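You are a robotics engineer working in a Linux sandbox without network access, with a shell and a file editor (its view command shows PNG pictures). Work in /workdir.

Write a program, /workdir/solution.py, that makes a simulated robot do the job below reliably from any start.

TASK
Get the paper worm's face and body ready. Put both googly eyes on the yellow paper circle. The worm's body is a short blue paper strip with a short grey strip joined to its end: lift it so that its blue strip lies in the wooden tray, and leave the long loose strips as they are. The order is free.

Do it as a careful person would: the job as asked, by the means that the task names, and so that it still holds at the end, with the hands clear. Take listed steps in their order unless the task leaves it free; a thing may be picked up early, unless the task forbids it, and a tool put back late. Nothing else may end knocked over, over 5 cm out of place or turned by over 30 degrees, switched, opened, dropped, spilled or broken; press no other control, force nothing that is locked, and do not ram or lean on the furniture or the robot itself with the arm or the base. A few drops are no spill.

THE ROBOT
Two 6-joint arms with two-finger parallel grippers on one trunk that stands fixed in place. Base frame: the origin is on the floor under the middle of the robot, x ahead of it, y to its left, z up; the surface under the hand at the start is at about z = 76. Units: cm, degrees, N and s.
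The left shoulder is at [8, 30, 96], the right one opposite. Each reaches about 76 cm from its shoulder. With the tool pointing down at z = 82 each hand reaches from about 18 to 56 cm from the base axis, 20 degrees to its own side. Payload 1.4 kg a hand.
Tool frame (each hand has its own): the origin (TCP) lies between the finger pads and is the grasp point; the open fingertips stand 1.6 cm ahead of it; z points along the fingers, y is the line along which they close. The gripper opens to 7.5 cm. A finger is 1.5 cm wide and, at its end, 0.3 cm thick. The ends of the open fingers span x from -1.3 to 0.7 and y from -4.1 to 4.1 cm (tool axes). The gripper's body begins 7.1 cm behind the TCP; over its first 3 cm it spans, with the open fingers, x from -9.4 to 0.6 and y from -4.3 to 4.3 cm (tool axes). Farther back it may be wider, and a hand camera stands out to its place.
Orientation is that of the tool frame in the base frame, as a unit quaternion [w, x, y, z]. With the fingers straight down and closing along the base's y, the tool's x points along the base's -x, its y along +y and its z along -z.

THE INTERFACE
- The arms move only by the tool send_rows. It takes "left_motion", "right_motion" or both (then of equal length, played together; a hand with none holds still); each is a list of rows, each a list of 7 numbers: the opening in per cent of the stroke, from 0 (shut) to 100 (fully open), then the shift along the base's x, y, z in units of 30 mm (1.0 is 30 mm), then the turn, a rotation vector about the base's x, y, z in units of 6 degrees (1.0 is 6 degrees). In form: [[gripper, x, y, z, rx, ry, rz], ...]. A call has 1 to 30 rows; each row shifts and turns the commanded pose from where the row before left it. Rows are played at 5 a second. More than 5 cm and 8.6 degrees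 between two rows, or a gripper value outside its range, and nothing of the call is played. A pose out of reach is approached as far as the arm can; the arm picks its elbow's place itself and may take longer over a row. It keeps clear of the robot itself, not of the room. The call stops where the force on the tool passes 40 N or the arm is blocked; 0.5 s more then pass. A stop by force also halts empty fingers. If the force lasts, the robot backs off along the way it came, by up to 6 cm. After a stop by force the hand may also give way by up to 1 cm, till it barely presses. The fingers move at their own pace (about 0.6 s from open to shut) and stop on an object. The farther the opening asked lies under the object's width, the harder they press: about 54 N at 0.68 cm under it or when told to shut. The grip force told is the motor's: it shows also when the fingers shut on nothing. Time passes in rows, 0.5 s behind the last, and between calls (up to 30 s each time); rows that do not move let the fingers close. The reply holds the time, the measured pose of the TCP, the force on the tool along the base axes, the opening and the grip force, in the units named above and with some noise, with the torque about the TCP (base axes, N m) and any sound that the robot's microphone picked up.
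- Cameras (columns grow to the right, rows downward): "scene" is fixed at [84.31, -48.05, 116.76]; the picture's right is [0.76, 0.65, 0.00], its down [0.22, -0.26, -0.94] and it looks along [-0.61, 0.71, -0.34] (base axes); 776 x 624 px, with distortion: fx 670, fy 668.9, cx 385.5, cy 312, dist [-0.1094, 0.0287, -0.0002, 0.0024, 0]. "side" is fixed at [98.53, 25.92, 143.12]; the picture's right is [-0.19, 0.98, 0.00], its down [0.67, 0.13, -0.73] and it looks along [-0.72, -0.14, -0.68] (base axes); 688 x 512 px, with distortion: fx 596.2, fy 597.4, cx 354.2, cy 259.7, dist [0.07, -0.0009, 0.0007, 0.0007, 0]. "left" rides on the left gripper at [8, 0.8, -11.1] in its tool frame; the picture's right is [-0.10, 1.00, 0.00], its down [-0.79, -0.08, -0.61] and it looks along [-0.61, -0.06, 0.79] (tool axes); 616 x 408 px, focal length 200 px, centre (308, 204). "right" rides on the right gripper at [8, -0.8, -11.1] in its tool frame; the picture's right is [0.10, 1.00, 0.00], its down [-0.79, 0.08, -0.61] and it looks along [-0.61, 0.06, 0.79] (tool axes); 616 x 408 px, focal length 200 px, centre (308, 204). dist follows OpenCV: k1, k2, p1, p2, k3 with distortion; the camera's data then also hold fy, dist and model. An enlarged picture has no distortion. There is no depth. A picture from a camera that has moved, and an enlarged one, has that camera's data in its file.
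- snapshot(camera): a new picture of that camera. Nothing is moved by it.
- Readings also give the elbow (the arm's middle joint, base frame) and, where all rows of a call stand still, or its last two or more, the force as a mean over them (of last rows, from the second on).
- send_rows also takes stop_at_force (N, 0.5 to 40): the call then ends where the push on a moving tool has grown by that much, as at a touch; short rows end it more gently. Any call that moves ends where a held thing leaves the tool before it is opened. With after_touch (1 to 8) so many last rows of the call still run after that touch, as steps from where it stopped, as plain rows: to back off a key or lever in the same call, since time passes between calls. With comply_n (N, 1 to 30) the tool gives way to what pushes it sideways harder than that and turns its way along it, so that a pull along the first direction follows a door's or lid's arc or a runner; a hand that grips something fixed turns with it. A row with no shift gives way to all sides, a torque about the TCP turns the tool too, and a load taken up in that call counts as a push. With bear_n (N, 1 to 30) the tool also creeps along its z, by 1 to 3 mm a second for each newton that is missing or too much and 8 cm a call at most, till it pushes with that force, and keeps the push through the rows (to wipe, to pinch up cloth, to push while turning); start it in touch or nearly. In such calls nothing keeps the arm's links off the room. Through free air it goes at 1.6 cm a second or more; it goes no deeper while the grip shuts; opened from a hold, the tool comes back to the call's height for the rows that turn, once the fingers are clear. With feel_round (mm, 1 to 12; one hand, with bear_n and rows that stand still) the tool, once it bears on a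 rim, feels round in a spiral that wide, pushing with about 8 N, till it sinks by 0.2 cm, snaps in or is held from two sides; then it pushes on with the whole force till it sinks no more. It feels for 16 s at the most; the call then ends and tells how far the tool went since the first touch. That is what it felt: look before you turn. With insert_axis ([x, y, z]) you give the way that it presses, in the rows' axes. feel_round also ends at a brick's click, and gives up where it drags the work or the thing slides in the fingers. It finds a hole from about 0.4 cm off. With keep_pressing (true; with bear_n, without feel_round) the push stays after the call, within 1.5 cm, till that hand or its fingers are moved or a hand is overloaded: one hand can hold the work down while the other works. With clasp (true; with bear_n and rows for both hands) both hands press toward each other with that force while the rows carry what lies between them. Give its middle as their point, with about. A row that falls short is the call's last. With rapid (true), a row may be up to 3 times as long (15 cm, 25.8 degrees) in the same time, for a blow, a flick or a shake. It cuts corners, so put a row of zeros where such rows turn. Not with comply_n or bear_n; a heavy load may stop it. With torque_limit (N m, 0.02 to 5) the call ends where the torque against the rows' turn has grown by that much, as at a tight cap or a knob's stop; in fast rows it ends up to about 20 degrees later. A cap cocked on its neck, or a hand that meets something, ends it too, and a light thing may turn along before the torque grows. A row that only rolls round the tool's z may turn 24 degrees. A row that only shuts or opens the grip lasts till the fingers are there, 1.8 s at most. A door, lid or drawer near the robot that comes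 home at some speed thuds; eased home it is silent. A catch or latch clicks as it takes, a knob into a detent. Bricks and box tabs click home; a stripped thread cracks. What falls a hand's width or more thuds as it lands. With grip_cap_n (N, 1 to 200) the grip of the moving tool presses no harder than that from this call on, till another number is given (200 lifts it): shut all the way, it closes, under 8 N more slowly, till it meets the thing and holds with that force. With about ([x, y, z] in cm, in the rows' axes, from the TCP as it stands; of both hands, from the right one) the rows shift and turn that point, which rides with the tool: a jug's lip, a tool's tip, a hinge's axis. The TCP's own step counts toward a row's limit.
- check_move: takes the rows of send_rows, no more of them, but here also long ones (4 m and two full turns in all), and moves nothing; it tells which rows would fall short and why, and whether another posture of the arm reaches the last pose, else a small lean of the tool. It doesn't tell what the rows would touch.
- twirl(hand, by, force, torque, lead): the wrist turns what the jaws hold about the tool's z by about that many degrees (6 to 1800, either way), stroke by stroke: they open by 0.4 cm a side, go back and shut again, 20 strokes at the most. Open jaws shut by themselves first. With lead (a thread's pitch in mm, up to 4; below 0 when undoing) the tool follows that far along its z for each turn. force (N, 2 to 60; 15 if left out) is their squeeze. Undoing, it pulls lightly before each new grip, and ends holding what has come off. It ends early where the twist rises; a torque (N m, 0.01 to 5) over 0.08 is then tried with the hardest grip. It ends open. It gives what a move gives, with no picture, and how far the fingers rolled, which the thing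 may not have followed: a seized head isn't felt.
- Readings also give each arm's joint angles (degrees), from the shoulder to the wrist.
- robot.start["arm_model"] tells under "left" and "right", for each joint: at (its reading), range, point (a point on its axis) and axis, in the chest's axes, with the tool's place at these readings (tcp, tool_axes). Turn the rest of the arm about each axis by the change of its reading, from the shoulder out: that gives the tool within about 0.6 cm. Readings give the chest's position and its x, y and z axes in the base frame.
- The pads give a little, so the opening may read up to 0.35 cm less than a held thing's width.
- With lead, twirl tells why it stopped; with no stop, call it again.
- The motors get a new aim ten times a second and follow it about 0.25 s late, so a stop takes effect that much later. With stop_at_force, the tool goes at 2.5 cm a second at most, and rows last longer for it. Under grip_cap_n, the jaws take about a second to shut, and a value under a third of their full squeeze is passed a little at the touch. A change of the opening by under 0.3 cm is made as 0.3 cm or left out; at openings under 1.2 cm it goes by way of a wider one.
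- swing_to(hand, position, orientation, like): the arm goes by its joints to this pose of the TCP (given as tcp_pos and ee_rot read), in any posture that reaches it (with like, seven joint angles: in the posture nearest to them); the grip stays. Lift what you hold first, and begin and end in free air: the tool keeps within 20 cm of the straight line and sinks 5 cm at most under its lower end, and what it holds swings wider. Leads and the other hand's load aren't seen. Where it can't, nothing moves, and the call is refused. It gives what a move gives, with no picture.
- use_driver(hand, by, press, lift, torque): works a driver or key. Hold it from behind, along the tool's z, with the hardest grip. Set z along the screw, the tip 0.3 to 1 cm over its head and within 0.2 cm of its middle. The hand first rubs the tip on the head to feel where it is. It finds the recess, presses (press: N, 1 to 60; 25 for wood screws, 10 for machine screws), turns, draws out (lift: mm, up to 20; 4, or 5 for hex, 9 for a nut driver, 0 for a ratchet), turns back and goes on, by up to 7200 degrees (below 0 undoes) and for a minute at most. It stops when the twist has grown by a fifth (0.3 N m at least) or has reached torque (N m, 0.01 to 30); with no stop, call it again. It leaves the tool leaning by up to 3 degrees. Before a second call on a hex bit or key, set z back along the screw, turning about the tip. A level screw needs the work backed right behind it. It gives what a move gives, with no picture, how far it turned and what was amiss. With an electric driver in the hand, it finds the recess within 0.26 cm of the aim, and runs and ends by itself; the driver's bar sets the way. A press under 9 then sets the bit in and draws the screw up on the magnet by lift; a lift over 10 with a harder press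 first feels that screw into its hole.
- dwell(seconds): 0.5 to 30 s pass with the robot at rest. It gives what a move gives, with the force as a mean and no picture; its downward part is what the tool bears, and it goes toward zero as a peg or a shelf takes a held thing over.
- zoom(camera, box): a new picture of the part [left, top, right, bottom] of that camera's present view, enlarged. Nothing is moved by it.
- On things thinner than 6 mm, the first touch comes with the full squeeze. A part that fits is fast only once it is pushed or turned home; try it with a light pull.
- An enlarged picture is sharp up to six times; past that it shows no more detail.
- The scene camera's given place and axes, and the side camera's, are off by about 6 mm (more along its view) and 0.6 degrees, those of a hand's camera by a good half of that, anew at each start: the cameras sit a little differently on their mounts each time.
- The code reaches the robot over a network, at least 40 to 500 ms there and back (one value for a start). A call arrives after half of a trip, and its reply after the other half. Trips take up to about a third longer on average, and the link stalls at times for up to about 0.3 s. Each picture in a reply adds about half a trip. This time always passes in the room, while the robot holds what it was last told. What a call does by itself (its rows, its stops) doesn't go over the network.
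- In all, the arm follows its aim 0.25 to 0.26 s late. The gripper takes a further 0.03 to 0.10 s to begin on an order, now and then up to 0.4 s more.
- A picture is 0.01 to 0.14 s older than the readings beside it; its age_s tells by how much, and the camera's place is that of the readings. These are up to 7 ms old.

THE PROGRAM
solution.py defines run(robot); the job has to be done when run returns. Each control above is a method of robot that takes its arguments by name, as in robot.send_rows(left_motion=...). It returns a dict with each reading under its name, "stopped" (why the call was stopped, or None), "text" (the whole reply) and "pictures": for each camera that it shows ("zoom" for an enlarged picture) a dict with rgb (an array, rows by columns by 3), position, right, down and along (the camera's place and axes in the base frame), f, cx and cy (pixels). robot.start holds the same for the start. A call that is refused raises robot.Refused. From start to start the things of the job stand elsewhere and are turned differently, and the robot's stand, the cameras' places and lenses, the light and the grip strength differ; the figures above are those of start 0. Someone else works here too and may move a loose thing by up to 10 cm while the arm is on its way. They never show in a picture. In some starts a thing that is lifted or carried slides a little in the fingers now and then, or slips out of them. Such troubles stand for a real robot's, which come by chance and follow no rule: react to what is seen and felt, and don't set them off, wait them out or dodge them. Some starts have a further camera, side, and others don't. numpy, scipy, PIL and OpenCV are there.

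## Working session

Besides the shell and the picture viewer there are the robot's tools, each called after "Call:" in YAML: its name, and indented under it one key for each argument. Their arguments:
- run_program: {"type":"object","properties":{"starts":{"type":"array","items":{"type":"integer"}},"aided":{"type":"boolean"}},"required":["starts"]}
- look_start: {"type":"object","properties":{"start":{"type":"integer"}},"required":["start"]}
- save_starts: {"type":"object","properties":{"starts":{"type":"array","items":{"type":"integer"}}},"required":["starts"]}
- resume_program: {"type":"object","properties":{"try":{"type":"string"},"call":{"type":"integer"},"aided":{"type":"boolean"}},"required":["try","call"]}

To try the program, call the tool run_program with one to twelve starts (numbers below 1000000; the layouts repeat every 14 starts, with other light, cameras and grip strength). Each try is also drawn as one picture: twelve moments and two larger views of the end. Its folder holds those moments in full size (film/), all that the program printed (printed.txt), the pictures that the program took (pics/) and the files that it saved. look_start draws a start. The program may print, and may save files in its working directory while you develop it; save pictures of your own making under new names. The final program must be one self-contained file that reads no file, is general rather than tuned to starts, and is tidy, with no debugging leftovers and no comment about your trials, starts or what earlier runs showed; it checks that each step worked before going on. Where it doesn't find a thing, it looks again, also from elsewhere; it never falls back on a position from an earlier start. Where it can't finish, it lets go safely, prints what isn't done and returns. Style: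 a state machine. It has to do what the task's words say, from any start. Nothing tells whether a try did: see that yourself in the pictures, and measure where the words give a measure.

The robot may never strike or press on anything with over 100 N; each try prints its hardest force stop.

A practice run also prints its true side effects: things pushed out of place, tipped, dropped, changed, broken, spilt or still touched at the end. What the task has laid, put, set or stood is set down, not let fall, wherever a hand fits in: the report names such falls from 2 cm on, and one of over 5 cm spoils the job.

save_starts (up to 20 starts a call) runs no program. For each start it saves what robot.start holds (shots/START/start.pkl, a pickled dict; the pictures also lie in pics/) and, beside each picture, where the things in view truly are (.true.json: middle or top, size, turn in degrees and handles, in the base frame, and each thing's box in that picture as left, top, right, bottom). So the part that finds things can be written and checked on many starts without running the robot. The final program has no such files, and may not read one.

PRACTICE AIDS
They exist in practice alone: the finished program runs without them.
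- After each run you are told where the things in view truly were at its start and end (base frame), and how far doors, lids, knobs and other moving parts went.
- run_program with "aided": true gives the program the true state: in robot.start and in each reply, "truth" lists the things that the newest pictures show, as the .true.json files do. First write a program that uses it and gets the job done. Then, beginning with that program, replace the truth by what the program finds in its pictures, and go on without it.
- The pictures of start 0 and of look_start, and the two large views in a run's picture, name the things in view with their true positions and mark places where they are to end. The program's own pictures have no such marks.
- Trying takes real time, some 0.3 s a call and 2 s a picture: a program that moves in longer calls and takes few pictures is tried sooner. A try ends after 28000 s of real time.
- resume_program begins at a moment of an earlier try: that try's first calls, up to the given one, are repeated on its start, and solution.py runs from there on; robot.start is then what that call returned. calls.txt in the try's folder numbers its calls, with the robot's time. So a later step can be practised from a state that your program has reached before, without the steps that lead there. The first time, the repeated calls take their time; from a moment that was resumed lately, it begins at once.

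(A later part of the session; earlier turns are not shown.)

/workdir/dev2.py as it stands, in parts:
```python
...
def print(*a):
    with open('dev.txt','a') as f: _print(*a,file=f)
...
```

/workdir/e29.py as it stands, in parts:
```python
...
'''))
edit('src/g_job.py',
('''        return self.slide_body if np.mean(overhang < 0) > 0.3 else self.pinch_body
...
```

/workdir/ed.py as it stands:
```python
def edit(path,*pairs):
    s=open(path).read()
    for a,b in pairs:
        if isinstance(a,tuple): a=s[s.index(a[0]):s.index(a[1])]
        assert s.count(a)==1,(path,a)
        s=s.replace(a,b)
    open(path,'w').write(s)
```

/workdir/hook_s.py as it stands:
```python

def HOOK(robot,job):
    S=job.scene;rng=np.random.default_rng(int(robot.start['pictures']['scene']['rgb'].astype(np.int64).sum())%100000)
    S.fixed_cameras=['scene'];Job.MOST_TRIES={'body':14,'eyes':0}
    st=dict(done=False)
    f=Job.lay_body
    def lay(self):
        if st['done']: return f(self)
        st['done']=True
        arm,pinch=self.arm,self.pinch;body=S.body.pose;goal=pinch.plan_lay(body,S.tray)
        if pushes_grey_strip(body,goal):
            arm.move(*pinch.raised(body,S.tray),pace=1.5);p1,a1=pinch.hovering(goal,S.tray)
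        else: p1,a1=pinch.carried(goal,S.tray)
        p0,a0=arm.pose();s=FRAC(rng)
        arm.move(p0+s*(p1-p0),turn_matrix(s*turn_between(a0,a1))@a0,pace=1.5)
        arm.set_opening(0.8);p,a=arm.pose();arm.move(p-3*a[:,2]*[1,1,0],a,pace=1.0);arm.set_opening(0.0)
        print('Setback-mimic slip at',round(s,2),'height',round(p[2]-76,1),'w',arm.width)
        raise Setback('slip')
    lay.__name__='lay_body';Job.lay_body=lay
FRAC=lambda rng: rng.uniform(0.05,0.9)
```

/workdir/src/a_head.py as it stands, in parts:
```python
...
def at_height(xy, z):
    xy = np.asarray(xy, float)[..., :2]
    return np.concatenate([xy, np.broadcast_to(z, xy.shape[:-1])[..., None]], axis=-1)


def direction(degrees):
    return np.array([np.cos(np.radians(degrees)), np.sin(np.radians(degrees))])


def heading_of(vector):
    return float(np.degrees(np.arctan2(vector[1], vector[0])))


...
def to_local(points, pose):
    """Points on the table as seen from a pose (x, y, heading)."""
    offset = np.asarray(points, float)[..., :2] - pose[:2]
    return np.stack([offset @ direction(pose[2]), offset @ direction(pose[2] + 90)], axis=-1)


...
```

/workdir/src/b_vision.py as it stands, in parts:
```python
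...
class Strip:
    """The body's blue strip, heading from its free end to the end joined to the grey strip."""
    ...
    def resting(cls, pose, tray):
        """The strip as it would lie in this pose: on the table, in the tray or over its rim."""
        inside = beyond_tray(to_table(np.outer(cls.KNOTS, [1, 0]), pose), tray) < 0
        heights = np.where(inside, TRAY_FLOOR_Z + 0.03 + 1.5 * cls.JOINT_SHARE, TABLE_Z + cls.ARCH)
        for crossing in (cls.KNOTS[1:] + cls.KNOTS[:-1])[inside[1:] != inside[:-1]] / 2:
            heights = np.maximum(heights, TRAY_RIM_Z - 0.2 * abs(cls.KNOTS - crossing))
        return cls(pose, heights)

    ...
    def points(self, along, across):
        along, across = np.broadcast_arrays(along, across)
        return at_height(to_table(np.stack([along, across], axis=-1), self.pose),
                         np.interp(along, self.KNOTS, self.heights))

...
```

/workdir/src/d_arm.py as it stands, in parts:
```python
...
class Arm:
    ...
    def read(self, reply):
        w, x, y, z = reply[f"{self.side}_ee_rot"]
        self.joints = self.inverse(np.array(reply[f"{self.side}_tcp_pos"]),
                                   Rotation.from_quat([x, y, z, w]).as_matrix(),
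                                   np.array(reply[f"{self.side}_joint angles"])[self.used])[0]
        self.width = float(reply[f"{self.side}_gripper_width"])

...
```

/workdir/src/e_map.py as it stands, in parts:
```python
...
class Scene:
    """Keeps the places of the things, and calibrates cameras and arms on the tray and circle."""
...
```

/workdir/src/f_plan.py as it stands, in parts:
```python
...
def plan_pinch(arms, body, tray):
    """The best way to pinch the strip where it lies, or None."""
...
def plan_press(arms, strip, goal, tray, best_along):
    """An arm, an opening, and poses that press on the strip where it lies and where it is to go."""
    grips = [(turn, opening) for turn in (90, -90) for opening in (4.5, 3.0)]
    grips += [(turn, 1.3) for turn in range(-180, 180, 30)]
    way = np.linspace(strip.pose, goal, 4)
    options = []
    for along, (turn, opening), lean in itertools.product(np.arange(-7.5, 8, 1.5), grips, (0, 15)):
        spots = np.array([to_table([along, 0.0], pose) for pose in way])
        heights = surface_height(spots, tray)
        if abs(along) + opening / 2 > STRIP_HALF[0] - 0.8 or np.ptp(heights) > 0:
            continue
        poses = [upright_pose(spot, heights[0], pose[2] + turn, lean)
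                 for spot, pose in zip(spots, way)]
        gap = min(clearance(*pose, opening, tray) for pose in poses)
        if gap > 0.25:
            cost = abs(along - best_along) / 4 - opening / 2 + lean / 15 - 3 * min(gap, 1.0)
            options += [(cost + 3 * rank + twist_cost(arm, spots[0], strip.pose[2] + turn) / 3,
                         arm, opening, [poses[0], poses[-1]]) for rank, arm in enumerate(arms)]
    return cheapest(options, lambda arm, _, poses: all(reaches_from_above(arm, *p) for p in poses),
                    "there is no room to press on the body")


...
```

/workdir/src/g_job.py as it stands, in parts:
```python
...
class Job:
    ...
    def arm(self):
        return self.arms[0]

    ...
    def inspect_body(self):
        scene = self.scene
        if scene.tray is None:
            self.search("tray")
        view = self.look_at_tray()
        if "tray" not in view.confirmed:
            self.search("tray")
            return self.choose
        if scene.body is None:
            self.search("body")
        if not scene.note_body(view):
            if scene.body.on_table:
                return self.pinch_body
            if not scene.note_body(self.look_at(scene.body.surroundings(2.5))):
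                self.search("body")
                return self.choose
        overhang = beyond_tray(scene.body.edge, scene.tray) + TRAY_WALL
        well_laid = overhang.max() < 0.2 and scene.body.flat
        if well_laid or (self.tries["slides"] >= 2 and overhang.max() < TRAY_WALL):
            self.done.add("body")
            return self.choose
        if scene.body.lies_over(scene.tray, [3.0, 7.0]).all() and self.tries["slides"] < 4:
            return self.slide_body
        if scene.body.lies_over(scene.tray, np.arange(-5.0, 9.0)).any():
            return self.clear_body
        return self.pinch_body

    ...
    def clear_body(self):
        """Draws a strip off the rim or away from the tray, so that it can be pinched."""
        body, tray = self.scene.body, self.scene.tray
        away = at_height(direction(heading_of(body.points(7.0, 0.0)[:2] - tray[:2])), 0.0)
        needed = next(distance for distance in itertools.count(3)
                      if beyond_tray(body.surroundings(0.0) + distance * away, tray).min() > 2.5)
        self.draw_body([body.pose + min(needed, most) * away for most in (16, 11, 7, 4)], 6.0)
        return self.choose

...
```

```bash
cd /workdir && cat tp.py | head -30; cat > tq.py <<'E'
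import sys,pickle,glob,time
exec(''.join(open(f).read() for f in sorted(glob.glob('src/[a-g]_*.py'))))
np.set_printoptions(precision=1,suppress=True,linewidth=200)
class R: pass
def load(d):
    L=pickle.load(open('runs/'+d+'/log.pkl','rb'))
    r=R();r.start=pickle.load(open('shots/4/start.pkl','rb'));r.Refused=Exception
    return L,Scene(r)
for d,n in [a.split(':') for a in sys.argv[1:]]:
    L,S=load(d);v=[v for v in L['views'] if v['n']>int(n)][0]
    tray=v['tray'];body=Strip.resting(v['body'],tray);arms=list(S.arms.values())
    away = at_height(direction(heading_of(body.points(7.0, 0.0)[:2] - tray[:2])), 0.0)
    print(d,body.pose,tray,away)
    for k in (0,2,4,7,11):
        t=time.time();p=plan_pinch(arms,body.pose+k*away,tray)
        o=f' {k} pinch {p and (p.arm.side,p.side,p.skew,p.lean)} {time.time()-t:.1f}s'
        try:
            a,op,(s,e)=plan_press(arms,body,body.pose+k*away,tray,6.0);o+=f' press {a.side} {op} {to_local(s[0],body.pose)} z axis {s[1][:,2]}'
        except Setback: pass
        print(o)
E
sed -i 's/grips, (0, 15)):/grips, (0, 15, 32)):/' src/f_plan.py; python3 tq.py 029_start60:30 029_start60:41 029_start62:30 029_start62:42
```

```text
import sys,pickle,time,glob
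exec(''.join(open(f).read() for f in sorted(glob.glob('src/[a-g]_*.py'))))
np.set_printoptions(precision=1,suppress=True,linewidth=200)
class R: pass
for s in range(14):
    r=R();r.start=pickle.load(open(f'shots/{s}/start.pkl','rb'));J=Job(r);S=J.scene;J.use=lambda a:0;J.begin()
    p=S.body.pose;t0=time.time();o=[]
    try:
        pinch=plan_pinch(J.arms,p,S.tray);a=pinch.arm;goal=pinch.plan_lay(p,S.tray)
        o+=[a.side,pinch.side,pinch.skew,pinch.lean,round(wrap(goal[2])),'leans',[round(np.degrees(np.arccos(-q[1][2,2]))) for q in (pinch.carried(goal,S.tray),pinch.laid(goal,S.tray))],'h %.1f'%((lambda P,A:(P+A@[0,1.4,1.6])[2]-76.5)(*pinch.laid(goal,S.tray))),'slant',round(wrap(goal[2]-S.tray[2],180)),'%.1fs'%(time.time()-t0)];t0=time.time()
        for i in(0,1):
            arm,op,(P,A)=plan_eye(J.arms,S.eyes[i],[S.eyes[1-i]],S.circle,S.tray);o+=['|',arm.side,round(np.degrees(np.arccos(-A[2,2]))),op,round(heading_of(-A[:,0])),'%.1f'%clearance(P,A,op,S.tray),'%.1fs'%(time.time()-t0)];t0=time.time()
        arm,op,ps=plan_press(J.arms,Strip.resting(goal+[1,1,5],S.tray),goal,S.tray);o+=['|',arm.side,op,'%.1fs'%(time.time()-t0)]
        for pts in (at_height(tray_corners(S.tray,-1),78.5),S.body.surroundings(1.0),np.vstack([ring(S.circle,3.7)]+[ring(e,1.5) for e in S.eyes])):
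            arm,P,A=plan_look(J.arms,pts,0);o+=['|',arm.side[0],round(P[2]),round(np.degrees(np.arccos(-A[2,2])))]
        o+=['%.1fs'%(time.time()-t0)]
    except Setback as e: o.append(e)
    print(s,*o)
029_start60 [60.3 17.2  6.5] [47.1 19.3 15.1] [ 1.  -0.1  0. ]
 0 pinch ('left', 1, 24, 65) 0.0s press left 1.3 [4.  0.3] z axis [ 0.5 -0.2 -0.8]
 2 pinch ('left', 1, 24, 65) 0.0s press left 1.3 [ 1. -0.] z axis [ 0.5  0.1 -0.8]
 4 pinch ('left', 1, 24, 65) 0.0s
 7 pinch ('left', 1, 40, 65) 0.0s
 11 pinch ('left', 1, 56, 65) 0.1s
029_start60 [60.9 17.5 12.6] [47.1 19.3 15.1] [ 1. -0.  0.]
 0 pinch ('left', 1, 24, 65) 0.0s press left 1.3 [2.5 0.3] z axis [ 0.5 -0.2 -0.8]
 2 pinch ('left', 1, 24, 65) 0.0s press left 1.3 [1.  0.3] z axis [ 0.5 -0.2 -0.8]
 4 pinch ('left', 1, 24, 65) 0.0s
 7 pinch ('left', 1, 32, 65) 0.0s
 11 pinch ('left', 1, 48, 65) 0.1s
029_start62 [ 60.3  15.9 -21.8] [47.2 23.4  2.4] [ 0.9 -0.5  0. ]
 0 pinch ('left', 1, 48, 57) 0.1s press left 1.3 [2.5 0. ] z axis [ 0.5 -0.2 -0.8]
 2 pinch ('left', 1, 48, 65) 0.1s press left 1.3 [1. 0.] z axis [ 0.5 -0.2 -0.8]
 4 pinch ('left', 1, 56, 65) 0.1s press left 1.3 [-0.5 -0. ] z axis [ 0.5 -0.2 -0.8]
 7 pinch ('left', -1, 48, 65) 0.2s
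 11 pinch None 0.5s
029_start62 [60.3 18.3 -8.6] [47.2 23.3  2.3] [ 1.  -0.3  0. ]
 0 pinch ('left', 1, 32, 65) 0.0s press left 1.3 [ 4. -0.] z axis [ 0.5 -0.1 -0.8]
 2 pinch ('left', 1, 40, 65) 0.0s press left 1.3 [ 1. -0.] z axis [ 0.5 -0.1 -0.8]
 4 pinch ('left', 1, 40, 65) 0.0s press left 1.3 [-0.5  0. ] z axis [ 0.5 -0.1 -0.8]
 7 pinch ('left', 1, 56, 65) 0.1s
 11 pinch None 0.5s
```

```bash
cd /workdir && for s in 61 58; do echo == $s; sed -n '/mimic/,$p' runs/029_start$s/dev.txt | cut -c1-170 | grep -v "lay left" | head -36; done
```

```text
== 61
Setback-mimic slip at 0.6 height 6.2 w 0.0
Setback in lay_body: slip
 28  54.5 RECOVER
 29  56.6   opening 2.4 -> 2.39 0.1
 32  60.4   look scene ['circle', 'tray'] strip [[-2.6, -6.6, 78.6], [-11.5, 5.5, 76.5], [-15.9, 6.7, 76.1], [-4.9, -8.0, 78.5]] z77.8 0.95
 32  60.4 INSPECT_BODY
 34  64.5   look left ['circle', 'tray'] strip [[-2.6, -6.6, 78.6], [-11.5, 5.5, 76.5], [-15.9, 6.7, 76.1], [-4.9, -8.0, 78.5]] z77.8 0.95
            body seen [ 44.89  23.81 -62.36] in tray [9.24 0.3 ] -52 joint z 76.8 over 5.92
 34  64.5 CLEAR_BODY
 42  80.8   touch left dz -0.46 xy [-0.25 -0.  ] at [47.38 18.5  77.58] rot [0.2 0.5 0.2] [-1.9, 1.4, 6.0]
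 44  86.9   drag err [-0.09 -0.03 -0.37] [0.32 0.61 0.07] [-4.8, 1.5, 4.5]
 45  89.1 INSPECT_BODY
 48  95.0   look left ['circle', 'tray'] strip [[-9.7, -4.9, 78.7], [-17.8, 8.0, 76.3], [-22.1, 9.4, 76.2], [-12.0, -6.2, 77.9]] z76.9 0.94
            body seen [ 51.38  19.96 -68.12] in tray [16.33 -2.29] -58 joint z 76.5 over 12.81
 48  95.0 PINCH_BODY
 51 100.8   look left [] strip [[-9.7, -4.9, 78.7], [-17.8, 8.0, 76.3], [-22.1, 9.4, 76.2], [-12.0, -6.2, 77.9]] z76.9 0.94
            body seen [ 50.42  21.34 -67.87] in tray [15.13 -1.11] -58 joint z 76.5 over 11.99
 51 100.8 CLEAR_BODY
 59 114.9   touch left dz -0.40 xy [-0.14 -0.04] at [51.28 18.45 77.58] rot [-0.   0.2  0. ] [0.8, -0.9, 5.1]
 60 118.2   drag err [-0.07  0.26 -0.3 ] [-0.02  0.3   0.01] [-6.8, 3.6, 3.1]
 61 120.4 INSPECT_BODY
 64 126.8   look left ['circle', 'tray'] strip [[-12.8, -3.7, 76.0], [-21.4, 9.0, 76.2], [-25.8, 10.4, 76.2], [-15.2, -5.0, 76.1]] z76.3 0.96
            body seen [ 54.42  18.12 -62.59] in tray [19.64 -3.53] -52 joint z 76.5 over 16.82
 64 126.8 PINCH_BODY
 67 132.9   look left ['circle'] strip [[-12.8, -3.7, 76.0], [-21.4, 9.0, 76.2], [-25.8, 10.4, 76.2], [-15.2, -5.0, 76.1]] z76.3 0.96
            body seen [ 53.55  18.24 -61.07] in tray [18.73 -3.64] -51 joint z 76.5 over 16.63
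 70 137.9   look left [] strip [[-12.8, -3.7, 76.0], [-21.4, 9.0, 76.2], [-25.8, 10.4, 76.2], [-15.2, -5.0, 76.1]] z76.3 0.96
            followed (array([-0.15,  1.08]), np.float64(-1.5))
 72 142.3   touch left dz -0.10 xy [ 0.05 -0.07] at [52.32 15.16 77.95] rot [-0.4 -0.5  0. ] [-1.8, 0.6, 5.2]
 73 142.3   look left [] strip [[-12.8, -3.7, 76.0], [-21.4, 9.0, 76.2], [-25.8, 10.4, 76.2], [-15.2, -5.0, 76.1]] z76.3 0.96
            followed (array([1.07, 0.1 ]), np.float64(0.5))
 76 150.5   drag err [ 0.15 -0.35  0.04] [-1.44 -0.88 -1.79] [-1.7, -2.1, 3.4]
 77 153.3   opening 0.0 -> 0.15 27.4
    lifted [[77.7, 80.2, 79.0, 76.5], [76.1, 80.3, 78.9, 76.0]]
 79 156.0 LAY_BODY
 81 160.4   look left ['tray'] strip [[9.7, -1.5, 78.7], [-2.9, 4.0, 81.6], [-7.3, 3.7, 80.1], [8.4, -3.6, 77.7]] z81.1 0.83
== 58
Setback-mimic slip at 0.81 height 6.7 w 0.0
Setback in lay_body: slip
 22  41.8 RECOVER
 23  43.5   opening 2.4 -> 2.4 0.0
 26  46.7   look scene ['circle', 'tray'] strip [[0.4, 2.9, 76.5], [-8.4, -8.9, 76.5], [-8.4, -13.5, 76.1], [2.4, 1.1, 76.6]] z77.4 0.93
 26  46.7 INSPECT_BODY
 29  51.5   look left ['circle', 'tray'] strip [[0.4, 2.9, 76.5], [-8.4, -8.9, 76.5], [-8.4, -13.5, 76.1], [2.4, 1.1, 76.6]] z77.4 0.93
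            body seen [ 34.73  17.7  -33.68] in tray [-4.01 -5.47] -125 joint z 75.7 over 7.22
 29  51.5 CLEAR_BODY
 33  61.2   touch left dz -0.07 xy [0.08 0.02] at [39.72 14.27 77.6 ] rot [-0.3 -0.4 -0.1] [0.5, 0.0, 5.9]
 35  68.8   drag err [0.04 0.11 0.1 ] [ 0.56  1.37 -0.27] [-3.3, 0.5, 3.8]
 36  70.8 INSPECT_BODY
 39  76.0   look left ['circle', 'tray'] strip [[-4.6, -6.0, 78.9], [-14.5, -17.5, 76.2], [-14.7, -22.1, 76.2], [-2.7, -7.9, 78.3]] z77.0 0.96
            body seen [ 43.57  12.23 -40.42] in tray [ -9.67 -14.17] -132 joint z 76.5 over 15.44
 39  76.0 PINCH_BODY
 41  79.3   look left ['tray'] strip [[-4.6, -6.0, 78.9], [-14.5, -17.5, 76.2], [-14.7, -22.1, 76.2], [-2.7, -7.9, 78.3]] z77.0 0.96
            body seen [ 43.11  12.36 -37.94] in tray [ -9.63 -13.89] -130 joint z 76.5 over 15.70
 44  84.4   look left ['circle'] strip [[-4.6, -6.0, 78.9], [-14.5, -17.5, 76.2], [-14.7, -22.1, 76.2], [-2.7, -7.9, 78.3]] z77.0 0.96
            followed (array([2.28, 0.17]), np.float64(-5.8))
 44  84.4 CLEAR_BODY
 50  98.1   touch left dz 0.07 xy [ 0.06 -0.07] at [46.68  9.62 77.6 ] rot [-0.1 -0.   0.2] [0.4, -0.7, 5.8]
 52 102.7   drag err [ 0.2  -0.14  0.22] [0.11 0.31 0.1 ] [-2.2, 3.0, 4.0]
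 53 104.6 INSPECT_BODY
 56 112.1   look left ['circle', 'tray'] strip [[-6.9, -9.2, 76.0], [-16.8, -20.8, 76.2], [-17.0, -25.4, 76.2], [-5.0, -11.0, 76.1]] z76.3 0.96
            body seen [ 46.53   9.97 -37.34] in tray [-12.09 -17.22] -129 joint z 76.5 over 18.87
 56 112.1 PINCH_BODY
 58 116.9   look left ['circle', 'tray'] strip [[-6.9, -9.2, 76.0], [-16.8, -20.8, 76.2], [-17.0, -25.4, 76.2], [-5.0, -11.0, 76.1]] z76.3 0.96
            body seen [ 46.66  10.06 -38.09] in tray [-12.03 -17.32] -130 joint z 76.5 over 19.04
 61 122.8   look left ['circle'] strip [[-6.9, -9.2, 76.0], [-16.8, -20.8, 76.2], [-17.0, -25.4, 76.2], [-5.0, -11.0, 76.1]] z76.3 0.96
            followed (array([-0.34,  0.06]), np.float64(-0.9))
 64 127.2   touch left dz 0.17 xy [0.16 0.04] at [50.3  11.73 77.95] rot [-0.4 -0.1  0. ] [-7.6, -0.1, 5.9]
 65 127.2   look left ['circle'] strip [[-6.9, -9.2, 76.0], [-16.8, -20.8, 76.2], [-17.0, -25.4, 76.2], [-5.0, -11.0, 76.1]] z76.3 0.96
            followed (array([-0.95,  0.16]), np.float64(0.4))
 68 134.3   drag err [ 0.02 -0.46  0.2 ] [-0.73 -1.45  0.14] [3.3, 0.5, 2.8]
 69 136.9   opening 0.0 -> 0.15 10.8
    lifted [[77.7, 79.5, 79.9, 79.0], [77.1, 79.5, 79.9, 76.0]]
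```

```bash
cd /workdir && cat > e30.py <<'E'
from ed import edit
edit('src/g_job.py',
('np.arange(-5.0, 9.0)','np.arange(-2.0, 9.0)'),
('''tray).min() > 2.5)''','''tray).min() > 3.5)'''),
('''(16, 11, 7, 4)''','''(16, 11, 7, 4, 2)'''))
E
python3 e30.py && cat src/*.py dev2.py hook_s.py > solution.py && python3 -c "import solution" && echo ok
```

```text
ok
```

Call:
run_program:
  starts: [60,62,63,64,65,66,67,68]
  aided: true

```text
start 60: the program ran to its end; ended at 100 s after 57 calls; force stops 0; side effects: none; picture: runs/030_start60/film.png
truly, at the start (base frame, cm): googly eye middle [39.0, 7.0, 76.2], turned -90.0 degrees; paper circle middle [48.0, 3.0, 76.0], its own corners [[46.1, 4.9, 76.0], [46.1, 1.1, 76.0], [49.9, 1.1, 76.0], [49.9, 4.9, 76.0]], 100% lying open; googly eye middle [39.0, -1.0, 76.2], turned -90.0 degrees; folded paper strip middle [69.4, 16.8, 76.4], its own corners [[58.7, 14.1, 76.0], [73.9, 16.1, 76.2], [77.1, 19.5, 76.3], [58.6, 16.8, 76.1]], 94% lying open; wooden tray top [47.0, 19.4, 76.5], turned -165.0 degrees; wooden tray middle [47.0, 19.4, 77.2], turned -165.0 degrees
truly, at the end (base frame, cm): googly eye middle [39.0, 7.0, 76.2], turned -90.0 degrees; paper circle middle [48.0, 3.0, 76.0], its own corners [[46.1, 4.9, 76.0], [46.1, 1.1, 76.0], [49.9, 1.1, 76.0], [49.9, 4.9, 76.0]], 100% lying open; googly eye middle [39.0, -1.0, 76.2], turned -90.0 degrees; folded paper strip middle [47.7, 20.0, 77.1], its own corners [[36.8, 20.9, 76.5], [52.0, 18.0, 76.6], [55.9, 20.0, 78.1], [37.5, 23.5, 76.6]], 96% lying open; wooden tray top [47.0, 19.4, 76.5], turned -165.0 degrees; wooden tray middle [47.0, 19.4, 77.2], turned -165.0 degrees
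truly, parts that move: peg's sprung half turns from 0 (shut) to 14 (open) degrees: -0 at the start, -0 to -0 on the way, -0 at the end

start 62: the program ran to its end; ended at 235 s after 121 calls; force stops 0; side effects: none; picture: runs/030_start62/film.png
truly, at the start (base frame, cm): googly eye middle [39.0, 2.0, 76.2], turned -90.0 degrees; paper circle middle [48.0, -2.0, 76.0], its own corners [[46.1, -0.1, 76.0], [46.1, -3.9, 76.0], [49.9, -3.9, 76.0], [49.9, -0.1, 76.0]], 100% lying open; googly eye middle [39.0, -6.0, 76.2], turned -90.0 degrees; folded paper strip middle [69.4, 11.8, 76.4], its own corners [[58.7, 9.1, 76.0], [73.9, 11.1, 76.2], [77.1, 14.4, 76.3], [58.6, 11.8, 76.1]], 94% lying open; wooden tray top [47.3, 23.2, 76.5], turned -178.0 degrees; wooden tray middle [47.3, 23.2, 77.2], turned -178.0 degrees; pen cap middle [59.7, 45.5, 76.6], turned -171.0 degrees; felt pen middle [58.8, 50.9, 76.6], turned -171.0 degrees
truly, at the end (base frame, cm): googly eye middle [39.0, 2.0, 76.2], turned -90.0 degrees; paper circle middle [48.0, -2.0, 76.0], its own corners [[46.1, -0.1, 76.0], [46.1, -3.9, 76.0], [49.9, -3.9, 76.0], [49.9, -0.1, 76.0]], 100% lying open; googly eye middle [39.0, -6.0, 76.2], turned -90.0 degrees; folded paper strip middle [63.3, 15.4, 77.5], its own corners [[52.4, 16.3, 78.6], [67.3, 13.3, 76.2], [71.4, 15.4, 76.3], [53.2, 18.9, 78.9]], 94% lying open; wooden tray top [47.3, 23.2, 76.5], turned -178.0 degrees; wooden tray middle [47.3, 23.2, 77.2], turned -178.0 degrees
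truly, parts that move: peg's sprung half turns from 0 (shut) to 14 (open) degrees: -0 at the start, -0 to -0 on the way, -0 at the end

start 63: the program ran to its end; ended at 146 s after 74 calls; force stops 0; side effects: none; picture: runs/030_start63/film.png
truly, at the start (base frame, cm): googly eye middle [39.0, -3.0, 76.2], turned -90.0 degrees; paper circle middle [48.0, -7.0, 76.0], its own corners [[46.1, -5.1, 76.0], [46.1, -8.9, 76.0], [49.9, -8.9, 76.0], [49.9, -5.1, 76.0]], 100% lying open; googly eye middle [39.0, -11.0, 76.2], turned -90.0 degrees; folded paper strip middle [69.4, 6.8, 76.4], its own corners [[58.7, 4.1, 76.0], [73.9, 6.1, 76.2], [77.1, 9.4, 76.3], [58.6, 6.8, 76.1]], 94% lying open; wooden tray top [46.0, 14.5, 76.5], turned 67.0 degrees; wooden tray middle [46.0, 14.5, 77.2], turned 67.0 degrees; glue cap middle [69.0, -27.0, 83.4], turned -90.0 degrees; glue stick middle [69.0, -27.0, 80.3], turned -90.0 degrees; glue stick knob middle [69.0, -27.0, 76.6], turned to -0.0 degrees (shut 0.0, open 360.0); paper strip middle [73.7, -9.6, 76.1], its own corners [[83.0, 2.2, 76.1], [62.8, -19.6, 76.1], [64.6, -21.4, 76.1], [84.8, 0.5, 76.1]], 100% lying open; paper slip middle [61.5, -47.0, 76.0], its own corners [[57.4, -42.0, 76.0], [58.2, -52.5, 76.0], [65.5, -52.0, 76.0], [64.8, -41.5, 76.0]], 100% lying open; pen cap middle [59.7, 40.5, 76.6], turned -171.0 degrees
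truly, at the end (base frame, cm): googly eye middle [39.0, -3.0, 76.2], turned -90.0 degrees; paper circle middle [48.0, -7.0, 76.0], its own corners [[46.1, -5.1, 76.0], [46.1, -8.9, 76.0], [49.9, -8.9, 76.0], [49.9, -5.1, 76.0]], 100% lying open; googly eye middle [39.0, -11.0, 76.2], turned -90.0 degrees; folded paper strip middle [47.2, 15.5, 77.1], its own corners [[39.5, 7.6, 76.5], [51.4, 17.5, 76.6], [52.4, 21.7, 78.3], [38.0, 9.8, 76.6]], 96% lying open; wooden tray top [46.0, 14.5, 76.5], turned 67.0 degrees; folded paper strip middle [49.3, 24.8, 77.8], its own corners [[45.1, 31.7, 76.9], [51.4, 17.3, 76.5], [52.1, 21.6, 78.1], [47.1, 35.2, 76.2]], 92% lying open
truly, parts that move: glue stick knob turns from 0 (shut) to 360 (open) degrees: -0 at the start, -0 to -0 on the way, -0 at the end; peg's sprung half turns from 0 (shut) to 14 (open) degrees: -0 at the start, -0 to -0 on the way, -0 at the end

start 64: the program ran to its end; ended at 119 s after 61 calls; force stops 0; side effects: none; picture: runs/030_start64/film.png
truly, at the start (base frame, cm): googly eye middle [34.0, 12.0, 76.2], turned -90.0 degrees; paper circle middle [43.0, 8.0, 76.0], its own corners [[41.1, 9.9, 76.0], [41.1, 6.1, 76.0], [44.9, 6.1, 76.0], [44.9, 9.9, 76.0]], 100% lying open; googly eye middle [34.0, 4.0, 76.2], turned -90.0 degrees; folded paper strip middle [64.4, 21.8, 76.4], its own corners [[53.7, 19.1, 76.0], [68.9, 21.1, 76.2], [72.1, 24.5, 76.3], [53.6, 21.8, 76.1]], 94% lying open; wooden tray top [42.2, 37.1, 76.5], turned 9.0 degrees; wooden tray middle [42.2, 37.1, 77.2], turned 9.0 degrees; glue cap middle [64.0, -12.0, 83.4], turned -90.0 degrees; pen cap middle [54.7, 55.5, 76.6], turned -171.0 degrees; glue stick middle [64.0, -12.0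, 80.3], turned -90.0 degrees; glue stick knob middle [64.0, -12.0, 76.6], turned to -0.0 degrees (shut 0.0, open 360.0); paper strip middle [68.8, 35.9, 76.1], its own corners [[83.7, 34.6, 76.2], [54.4, 39.6, 76.2], [54.0, 36.9, 76.1], [83.2, 32.1, 76.1]], 100% lying open; paper strip middle [69.1, 36.8, 76.1], its own corners [[84.0, 37.8, 76.3], [54.3, 38.1, 76.1], [54.3, 35.5, 76.1], [84.0, 35.6, 76.2]], 100% lying open; felt pen middle [53.8, 60.9, 76.6], turned -171.0 degrees; paper strip middle [69.2, 39.6, 76.0], its own corners [[84.1, 40.7, 76.1], [54.3, 40.9, 76.1], [54.3, 38.3, 76.1], [84.0, 38.1, 76.1]], 100% lying open; paper strip middle [69.2, 42.2, 76.1], its own corners [[84.0, 43.1, 76.1], [54.3, 43.5, 76.2], [54.3, 41.0, 76.2], [84.1, 40.9, 76.1]], 100% lying open; paper strip middle [68.6, 43.2, 76.1], its own corners [[83.0, 46.2, 76.1], [53.7, 42.5, 76.1], [54.2, 39.9, 76.3], [83.6, 43.6, 76.0]], 100% lying open
truly, at the end (base frame, cm): googly eye middle [34.0, 12.0, 76.2], turned -90.0 degrees; paper circle middle [43.0, 8.0, 76.0], its own corners [[41.1, 9.9, 76.0], [41.1, 6.1, 76.0], [44.9, 6.1, 76.0], [44.9, 9.9, 76.0]], 100% lying open; googly eye middle [34.0, 4.0, 76.2], turned -90.0 degrees; folded paper strip middle [43.2, 35.8, 77.2], its own corners [[32.4, 38.2, 76.5], [47.1, 33.3, 76.6], [51.3, 34.8, 77.9], [33.5, 40.7, 76.6]], 96% lying open; wooden tray top [42.2, 37.1, 76.5], turned 9.0 degrees; wooden tray middle [42.2, 37.1, 77.2], turned 9.0 degrees; folded paper strip middle [52.1, 39.0, 78.1], its own corners [[55.5, 46.3, 78.0], [46.8, 33.3, 76.5], [51.0, 35.0, 77.8], [59.0, 45.8, 76.0]], 88% lying open
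truly, parts that move: glue stick knob turns from 0 (shut) to 360 (open) degrees: -0 at the start, -0 to -0 on the way, -0 at the end; peg's sprung half turns from 0 (shut) to 14 (open) degrees: -0 at the start, -0 to -0 on the way, -0 at the end

start 65: the program ran to its end; ended at 104 s after 54 calls; force stops 0; side effects: none; picture: runs/030_start65/film.png
truly, at the start (base frame, cm): googly eye middle [24.0, 17.0, 76.2], turned -90.0 degrees; paper circle middle [33.0, 13.0, 76.0], its own corners [[31.1, 14.9, 76.0], [31.1, 11.1, 76.0], [34.9, 11.1, 76.0], [34.9, 14.9, 76.0]], 100% lying open; googly eye middle [24.0, 9.0, 76.2], turned -90.0 degrees; folded paper strip middle [54.4, 26.8, 76.4], its own corners [[43.7, 24.1, 76.0], [58.9, 26.1, 76.2], [62.1, 29.5, 76.3], [43.6, 26.8, 76.1]], 94% lying open; wooden tray top [32.9, 28.4, 76.5], turned -84.0 degrees; wooden tray middle [32.9, 28.4, 77.2], turned -84.0 degrees; glue cap middle [54.0, -7.0, 83.4], turned -90.0 degrees; glue stick middle [54.0, -7.0, 80.3], turned -90.0 degrees; glue stick knob middle [54.0, -7.0, 76.6], turned to -0.0 degrees (shut 0.0, open 360.0); paper strip middle [58.7, 10.4, 76.1], its own corners [[68.0, 22.2, 76.1], [47.8, 0.4, 76.1], [49.6, -1.4, 76.1], [69.8, 20.5, 76.1]], 100% lying open; pen cap middle [44.7, 60.5, 76.6], turned -171.0 degrees; paper strip middle [58.8, 40.9, 76.1], its own corners [[73.7, 39.6, 76.2], [44.4, 44.6, 76.2], [44.0, 41.9, 76.1], [73.2, 37.1, 76.1]], 100% lying open; paper slip middle [46.5, -27.0, 76.0], its own corners [[42.4, -22.0, 76.0], [43.2, -32.5, 76.0], [50.6, -32.0, 76.0], [49.8, -21.5, 76.0]], 100% lying open; paper strip middle [59.1, 41.8, 76.1], its own corners [[74.0, 42.8, 76.3], [44.3, 43.1, 76.1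], [44.3, 40.5, 76.1], [74.0, 40.6, 76.2]], 100% lying open; paper strip middle [59.2, 44.6, 76.0], its own corners [[74.1, 45.7, 76.1], [44.3, 45.9, 76.1], [44.3, 43.3, 76.1], [74.0, 43.1, 76.1]], 100% lying open; paper strip middle [59.2, 47.2, 76.1], its own corners [[74.0, 48.1, 76.1], [44.3, 48.5, 76.2], [44.3, 46.0, 76.2], [74.1, 45.9, 76.1]], 100% lying open
truly, at the end (base frame, cm): googly eye middle [24.0, 17.0, 76.2], turned -90.0 degrees; paper circle middle [33.0, 13.0, 76.0], its own corners [[31.1, 14.9, 76.0], [31.1, 11.1, 76.0], [34.9, 11.1, 76.0], [34.9, 14.9, 76.0]], 100% lying open; googly eye middle [24.0, 9.0, 76.2], turned -90.0 degrees; folded paper strip middle [34.0, 26.5, 77.4], its own corners [[26.5, 34.5, 76.5], [35.7, 22.1, 77.2], [40.0, 21.0, 78.4], [28.9, 36.0, 76.6]], 96% lying open; wooden tray top [32.9, 28.4, 76.5], turned -84.0 degrees; wooden tray middle [32.9, 28.4, 77.2], turned -84.0 degrees; folded paper strip middle [43.2, 24.0, 77.9], its own corners [[50.1, 28.2, 76.8], [35.4, 22.2, 77.1], [39.9, 21.2, 78.3], [53.6, 26.3, 76.1]], 93% lying open; paper slip middle [46.5, -27.0, 76.0], its own corners [[42.4, -22.0, 76.0], [43.2, -32.5, 76.0], [50.6, -32.0, 76.0], [49.8, -21.5, 76.0]], 100% lying open; wooden disc middle [48.0, -38.0, 76.3], turned -90.0 degrees
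truly, parts that move: glue stick knob turns from 0 (shut) to 360 (open) degrees: -0 at the start, -0 to -0 on the way, -0 at the end

start 66: the program ran to its end; ended at 201 s after 105 calls; force stops 0; side effects: none; picture: runs/030_start66/film.png
truly, at the start (base frame, cm): googly eye middle [29.0, 7.0, 76.2], turned -90.0 degrees; paper circle middle [38.0, 3.0, 76.0], its own corners [[36.1, 4.9, 76.0], [36.1, 1.1, 76.0], [39.9, 1.1, 76.0], [39.9, 4.9, 76.0]], 100% lying open; googly eye middle [29.0, -1.0, 76.2], turned -90.0 degrees; folded paper strip middle [59.4, 16.8, 76.4], its own corners [[48.7, 14.1, 76.0], [63.9, 16.1, 76.2], [67.1, 19.5, 76.3], [48.6, 16.8, 76.1]], 94% lying open; wooden tray top [38.4, 31.1, 76.5], turned -85.0 degrees; wooden tray middle [38.4, 31.1, 77.2], turned -85.0 degrees; pen cap middle [49.6, 50.5, 76.6], turned -171.0 degrees; felt pen middle [48.8, 55.9, 76.6], turned -171.0 degrees; paper strip middle [63.8, 30.9, 76.1], its own corners [[78.7, 29.7, 76.2], [49.4, 34.6, 76.2], [48.9, 31.9, 76.1], [78.2, 27.1, 76.1]], 100% lying open; glue cap middle [59.0, -17.0, 83.4], turned -90.0 degrees; paper strip middle [64.1, 31.8, 76.1], its own corners [[79.0, 32.9, 76.3], [49.3, 33.1, 76.1], [49.3, 30.5, 76.1], [79.0, 30.7, 76.2]], 100% lying open; paper strip middle [64.1, 34.6, 76.0], its own corners [[79.0, 35.7, 76.1], [49.3, 35.9, 76.1], [49.3, 33.3, 76.1], [79.0, 33.1, 76.1]], 100% lying open; paper strip middle [64.1, 37.3, 76.1], its own corners [[79.0, 38.1, 76.1], [49.3, 38.5, 76.2], [49.3, 36.0, 76.2], [79.0, 35.9, 76.1]], 100% lying open; paper strip middle [63.6, 38.2, 76.1], its own corners [[78.0, 41.2, 76.1], [48.7, 37.5, 76.1], [49.1, 34.9, 76.3], [78.6, 38.6, 76.0]], 100% lying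 open; paper strip middle [63.6, 40.0, 76.1], its own corners [[77.4, 44.8, 76.1], [49.0, 37.7, 76.1], [49.7, 35.2, 76.0], [78.1, 42.2, 76.1]], 100% lying open; glue stick middle [59.0, -17.0, 80.3], turned -90.0 degrees
truly, at the end (base frame, cm): googly eye middle [29.0, 7.0, 76.2], turned -90.0 degrees; paper circle middle [38.0, 3.0, 76.0], its own corners [[36.1, 4.9, 76.0], [36.1, 1.1, 76.0], [39.9, 1.1, 76.0], [39.9, 4.9, 76.0]], 100% lying open; googly eye middle [29.0, -1.0, 76.2], turned -90.0 degrees; folded paper strip middle [68.0, 12.2, 76.4], its own corners [[63.6, 2.1, 76.0], [71.3, 15.4, 76.2], [70.6, 20.0, 76.4], [61.3, 3.7, 76.1]], 97% lying open; wooden tray top [38.4, 31.1, 76.5], turned -85.0 degrees; wooden tray middle [38.4, 31.1, 77.2], turned -85.0 degrees
truly, parts that move: peg's sprung half turns from 0 (shut) to 14 (open) degrees: -0 at the start, -0 to -0 on the way, -0 at the end; glue stick knob turns from 0 (shut) to 360 (open) degrees: -0 at the start, -0 to -0 on the way, -0 at the end

start 67: the program ran to its end; ended at 97 s after 52 calls; force stops 0; side effects: none; picture: runs/030_start67/film.png
truly, at the start (base frame, cm): googly eye middle [39.0, 7.0, 76.2], turned -90.0 degrees; paper circle middle [48.0, 3.0, 76.0], its own corners [[46.1, 4.9, 76.0], [46.1, 1.1, 76.0], [49.9, 1.1, 76.0], [49.9, 4.9, 76.0]], 100% lying open; googly eye middle [39.0, -1.0, 76.2], turned -90.0 degrees; folded paper strip middle [69.4, 16.8, 76.4], its own corners [[58.7, 14.1, 76.0], [73.9, 16.1, 76.2], [77.1, 19.4, 76.3], [58.6, 16.8, 76.1]], 94% lying open; wooden tray top [47.0, 20.9, 76.5], turned 101.0 degrees; wooden tray middle [47.0, 20.9, 77.2], turned 101.0 degrees; pen cap middle [59.7, 50.5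, 76.6], turned -171.0 degrees
truly, at the end (base frame, cm): googly eye middle [39.0, 7.0, 76.2], turned -90.0 degrees; paper circle middle [48.0, 3.0, 76.0], its own corners [[46.1, 4.9, 76.0], [46.1, 1.1, 76.0], [49.9, 1.1, 76.0], [49.9, 4.9, 76.0]], 100% lying open; googly eye middle [39.0, -1.0, 76.2], turned -90.0 degrees; folded paper strip middle [48.5, 20.0, 77.1], its own corners [[42.0, 28.9, 76.5], [49.7, 15.5, 76.6], [53.7, 13.7, 78.1], [44.5, 30.0, 76.6]], 96% lying open; wooden tray top [47.0, 20.9, 76.5], turned 101.0 degrees; wooden tray middle [47.0, 20.9, 77.2], turned 101.0 degrees
truly, parts that move: glue stick knob turns from 0 (shut) to 360 (open) degrees: -0 at the start, -0 to -0 on the way, -0 at the end

start 68: the program ran to its end; ended at 102 s after 54 calls; force stops 0; side effects: none; picture: runs/030_start68/film.png
truly, at the start (base frame, cm): googly eye middle [29.0, 2.0, 76.2], turned -90.0 degrees; paper circle middle [38.0, -2.0, 76.0], its own corners [[36.1, -0.1, 76.0], [36.1, -3.9, 76.0], [39.9, -3.9, 76.0], [39.9, -0.1, 76.0]], 100% lying open; googly eye middle [29.0, -6.0, 76.2], turned -90.0 degrees; folded paper strip middle [59.4, 11.8, 76.4], its own corners [[48.7, 9.1, 76.0], [63.9, 11.1, 76.2], [67.1, 14.5, 76.3], [48.6, 11.8, 76.1]], 94% lying open; wooden tray top [32.1, 23.3, 76.5], turned 96.0 degrees; wooden tray middle [32.1, 23.3, 77.2], turned 96.0 degrees; pen cap middle [49.7, 45.5, 76.6], turned -171.0 degrees; paper strip middle [63.8, 25.9, 76.1], its own corners [[78.7, 24.6, 76.2], [49.4, 29.6, 76.2], [48.9, 26.9, 76.1], [78.2, 22.1, 76.1]], 100% lying open; glue cap middle [59.0, -22.0, 83.4], turned -90.0 degrees; paper strip middle [64.1, 26.8, 76.1], its own corners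 [[79.0, 27.8, 76.3], [49.3, 28.1, 76.1], [49.3, 25.5, 76.1], [79.0, 25.6, 76.2]], 100% lying open; felt pen middle [48.8, 50.9, 76.6], turned -171.0 degrees; paper strip middle [64.2, 29.6, 76.0], its own corners [[79.1, 30.7, 76.1], [49.3, 30.9, 76.1], [49.3, 28.3, 76.1], [79.0, 28.1, 76.1]], 100% lying open; paper strip middle [64.2, 32.2, 76.1], its own corners [[79.0, 33.1, 76.1], [49.3, 33.5, 76.2], [49.3, 31.0, 76.2], [79.1, 30.9, 76.1]], 100% lying open; paper strip middle [63.6, 33.2, 76.1], its own corners [[78.0, 36.2, 76.1], [48.7, 32.5, 76.1], [49.2, 29.9, 76.3], [78.6, 33.6, 76.0]], 100% lying open; glue stick middle [59.0, -22.0, 80.3], turned -90.0 degrees; paper strip middle [63.6, 35.0, 76.1], its own corners [[77.4, 39.8, 76.1], [49.0, 32.7, 76.1], [49.7, 30.2, 76.0], [78.1, 37.2, 76.1]], 100% lying open
truly, at the end (base frame, cm): googly eye middle [29.0, 2.0, 76.2], turned -90.0 degrees; paper circle middle [38.0, -2.0, 76.0], its own corners [[36.1, -0.1, 76.0], [36.1, -3.9, 76.0], [39.9, -3.9, 76.0], [39.9, -0.1, 76.0]], 100% lying open; googly eye middle [29.0, -6.0, 76.2], turned -90.0 degrees; folded paper strip middle [33.0, 21.2, 77.3], its own corners [[25.6, 29.3, 76.5], [34.7, 16.9, 77.0], [39.0, 15.6, 78.3], [27.9, 30.7, 76.6]], 97% lying open; wooden tray top [32.1, 23.3, 76.5], turned 96.0 degrees; wooden tray middle [32.1, 23.3, 77.2], turned 96.0 degrees; folded paper strip middle [42.2, 18.7, 77.9], its own corners [[49.1, 22.8, 76.9], [34.5, 16.9, 76.9], [38.9, 15.9, 78.2], [52.6, 20.8, 76.1]], 93% lying open; glue cap middle [59.0, -22.0, 83.4], turned -90.0 degrees
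truly, parts that move: peg's sprung half turns from 0 (shut) to 14 (open) degrees: -0 at the start, -0 to -0 on the way, -0 at the end
```

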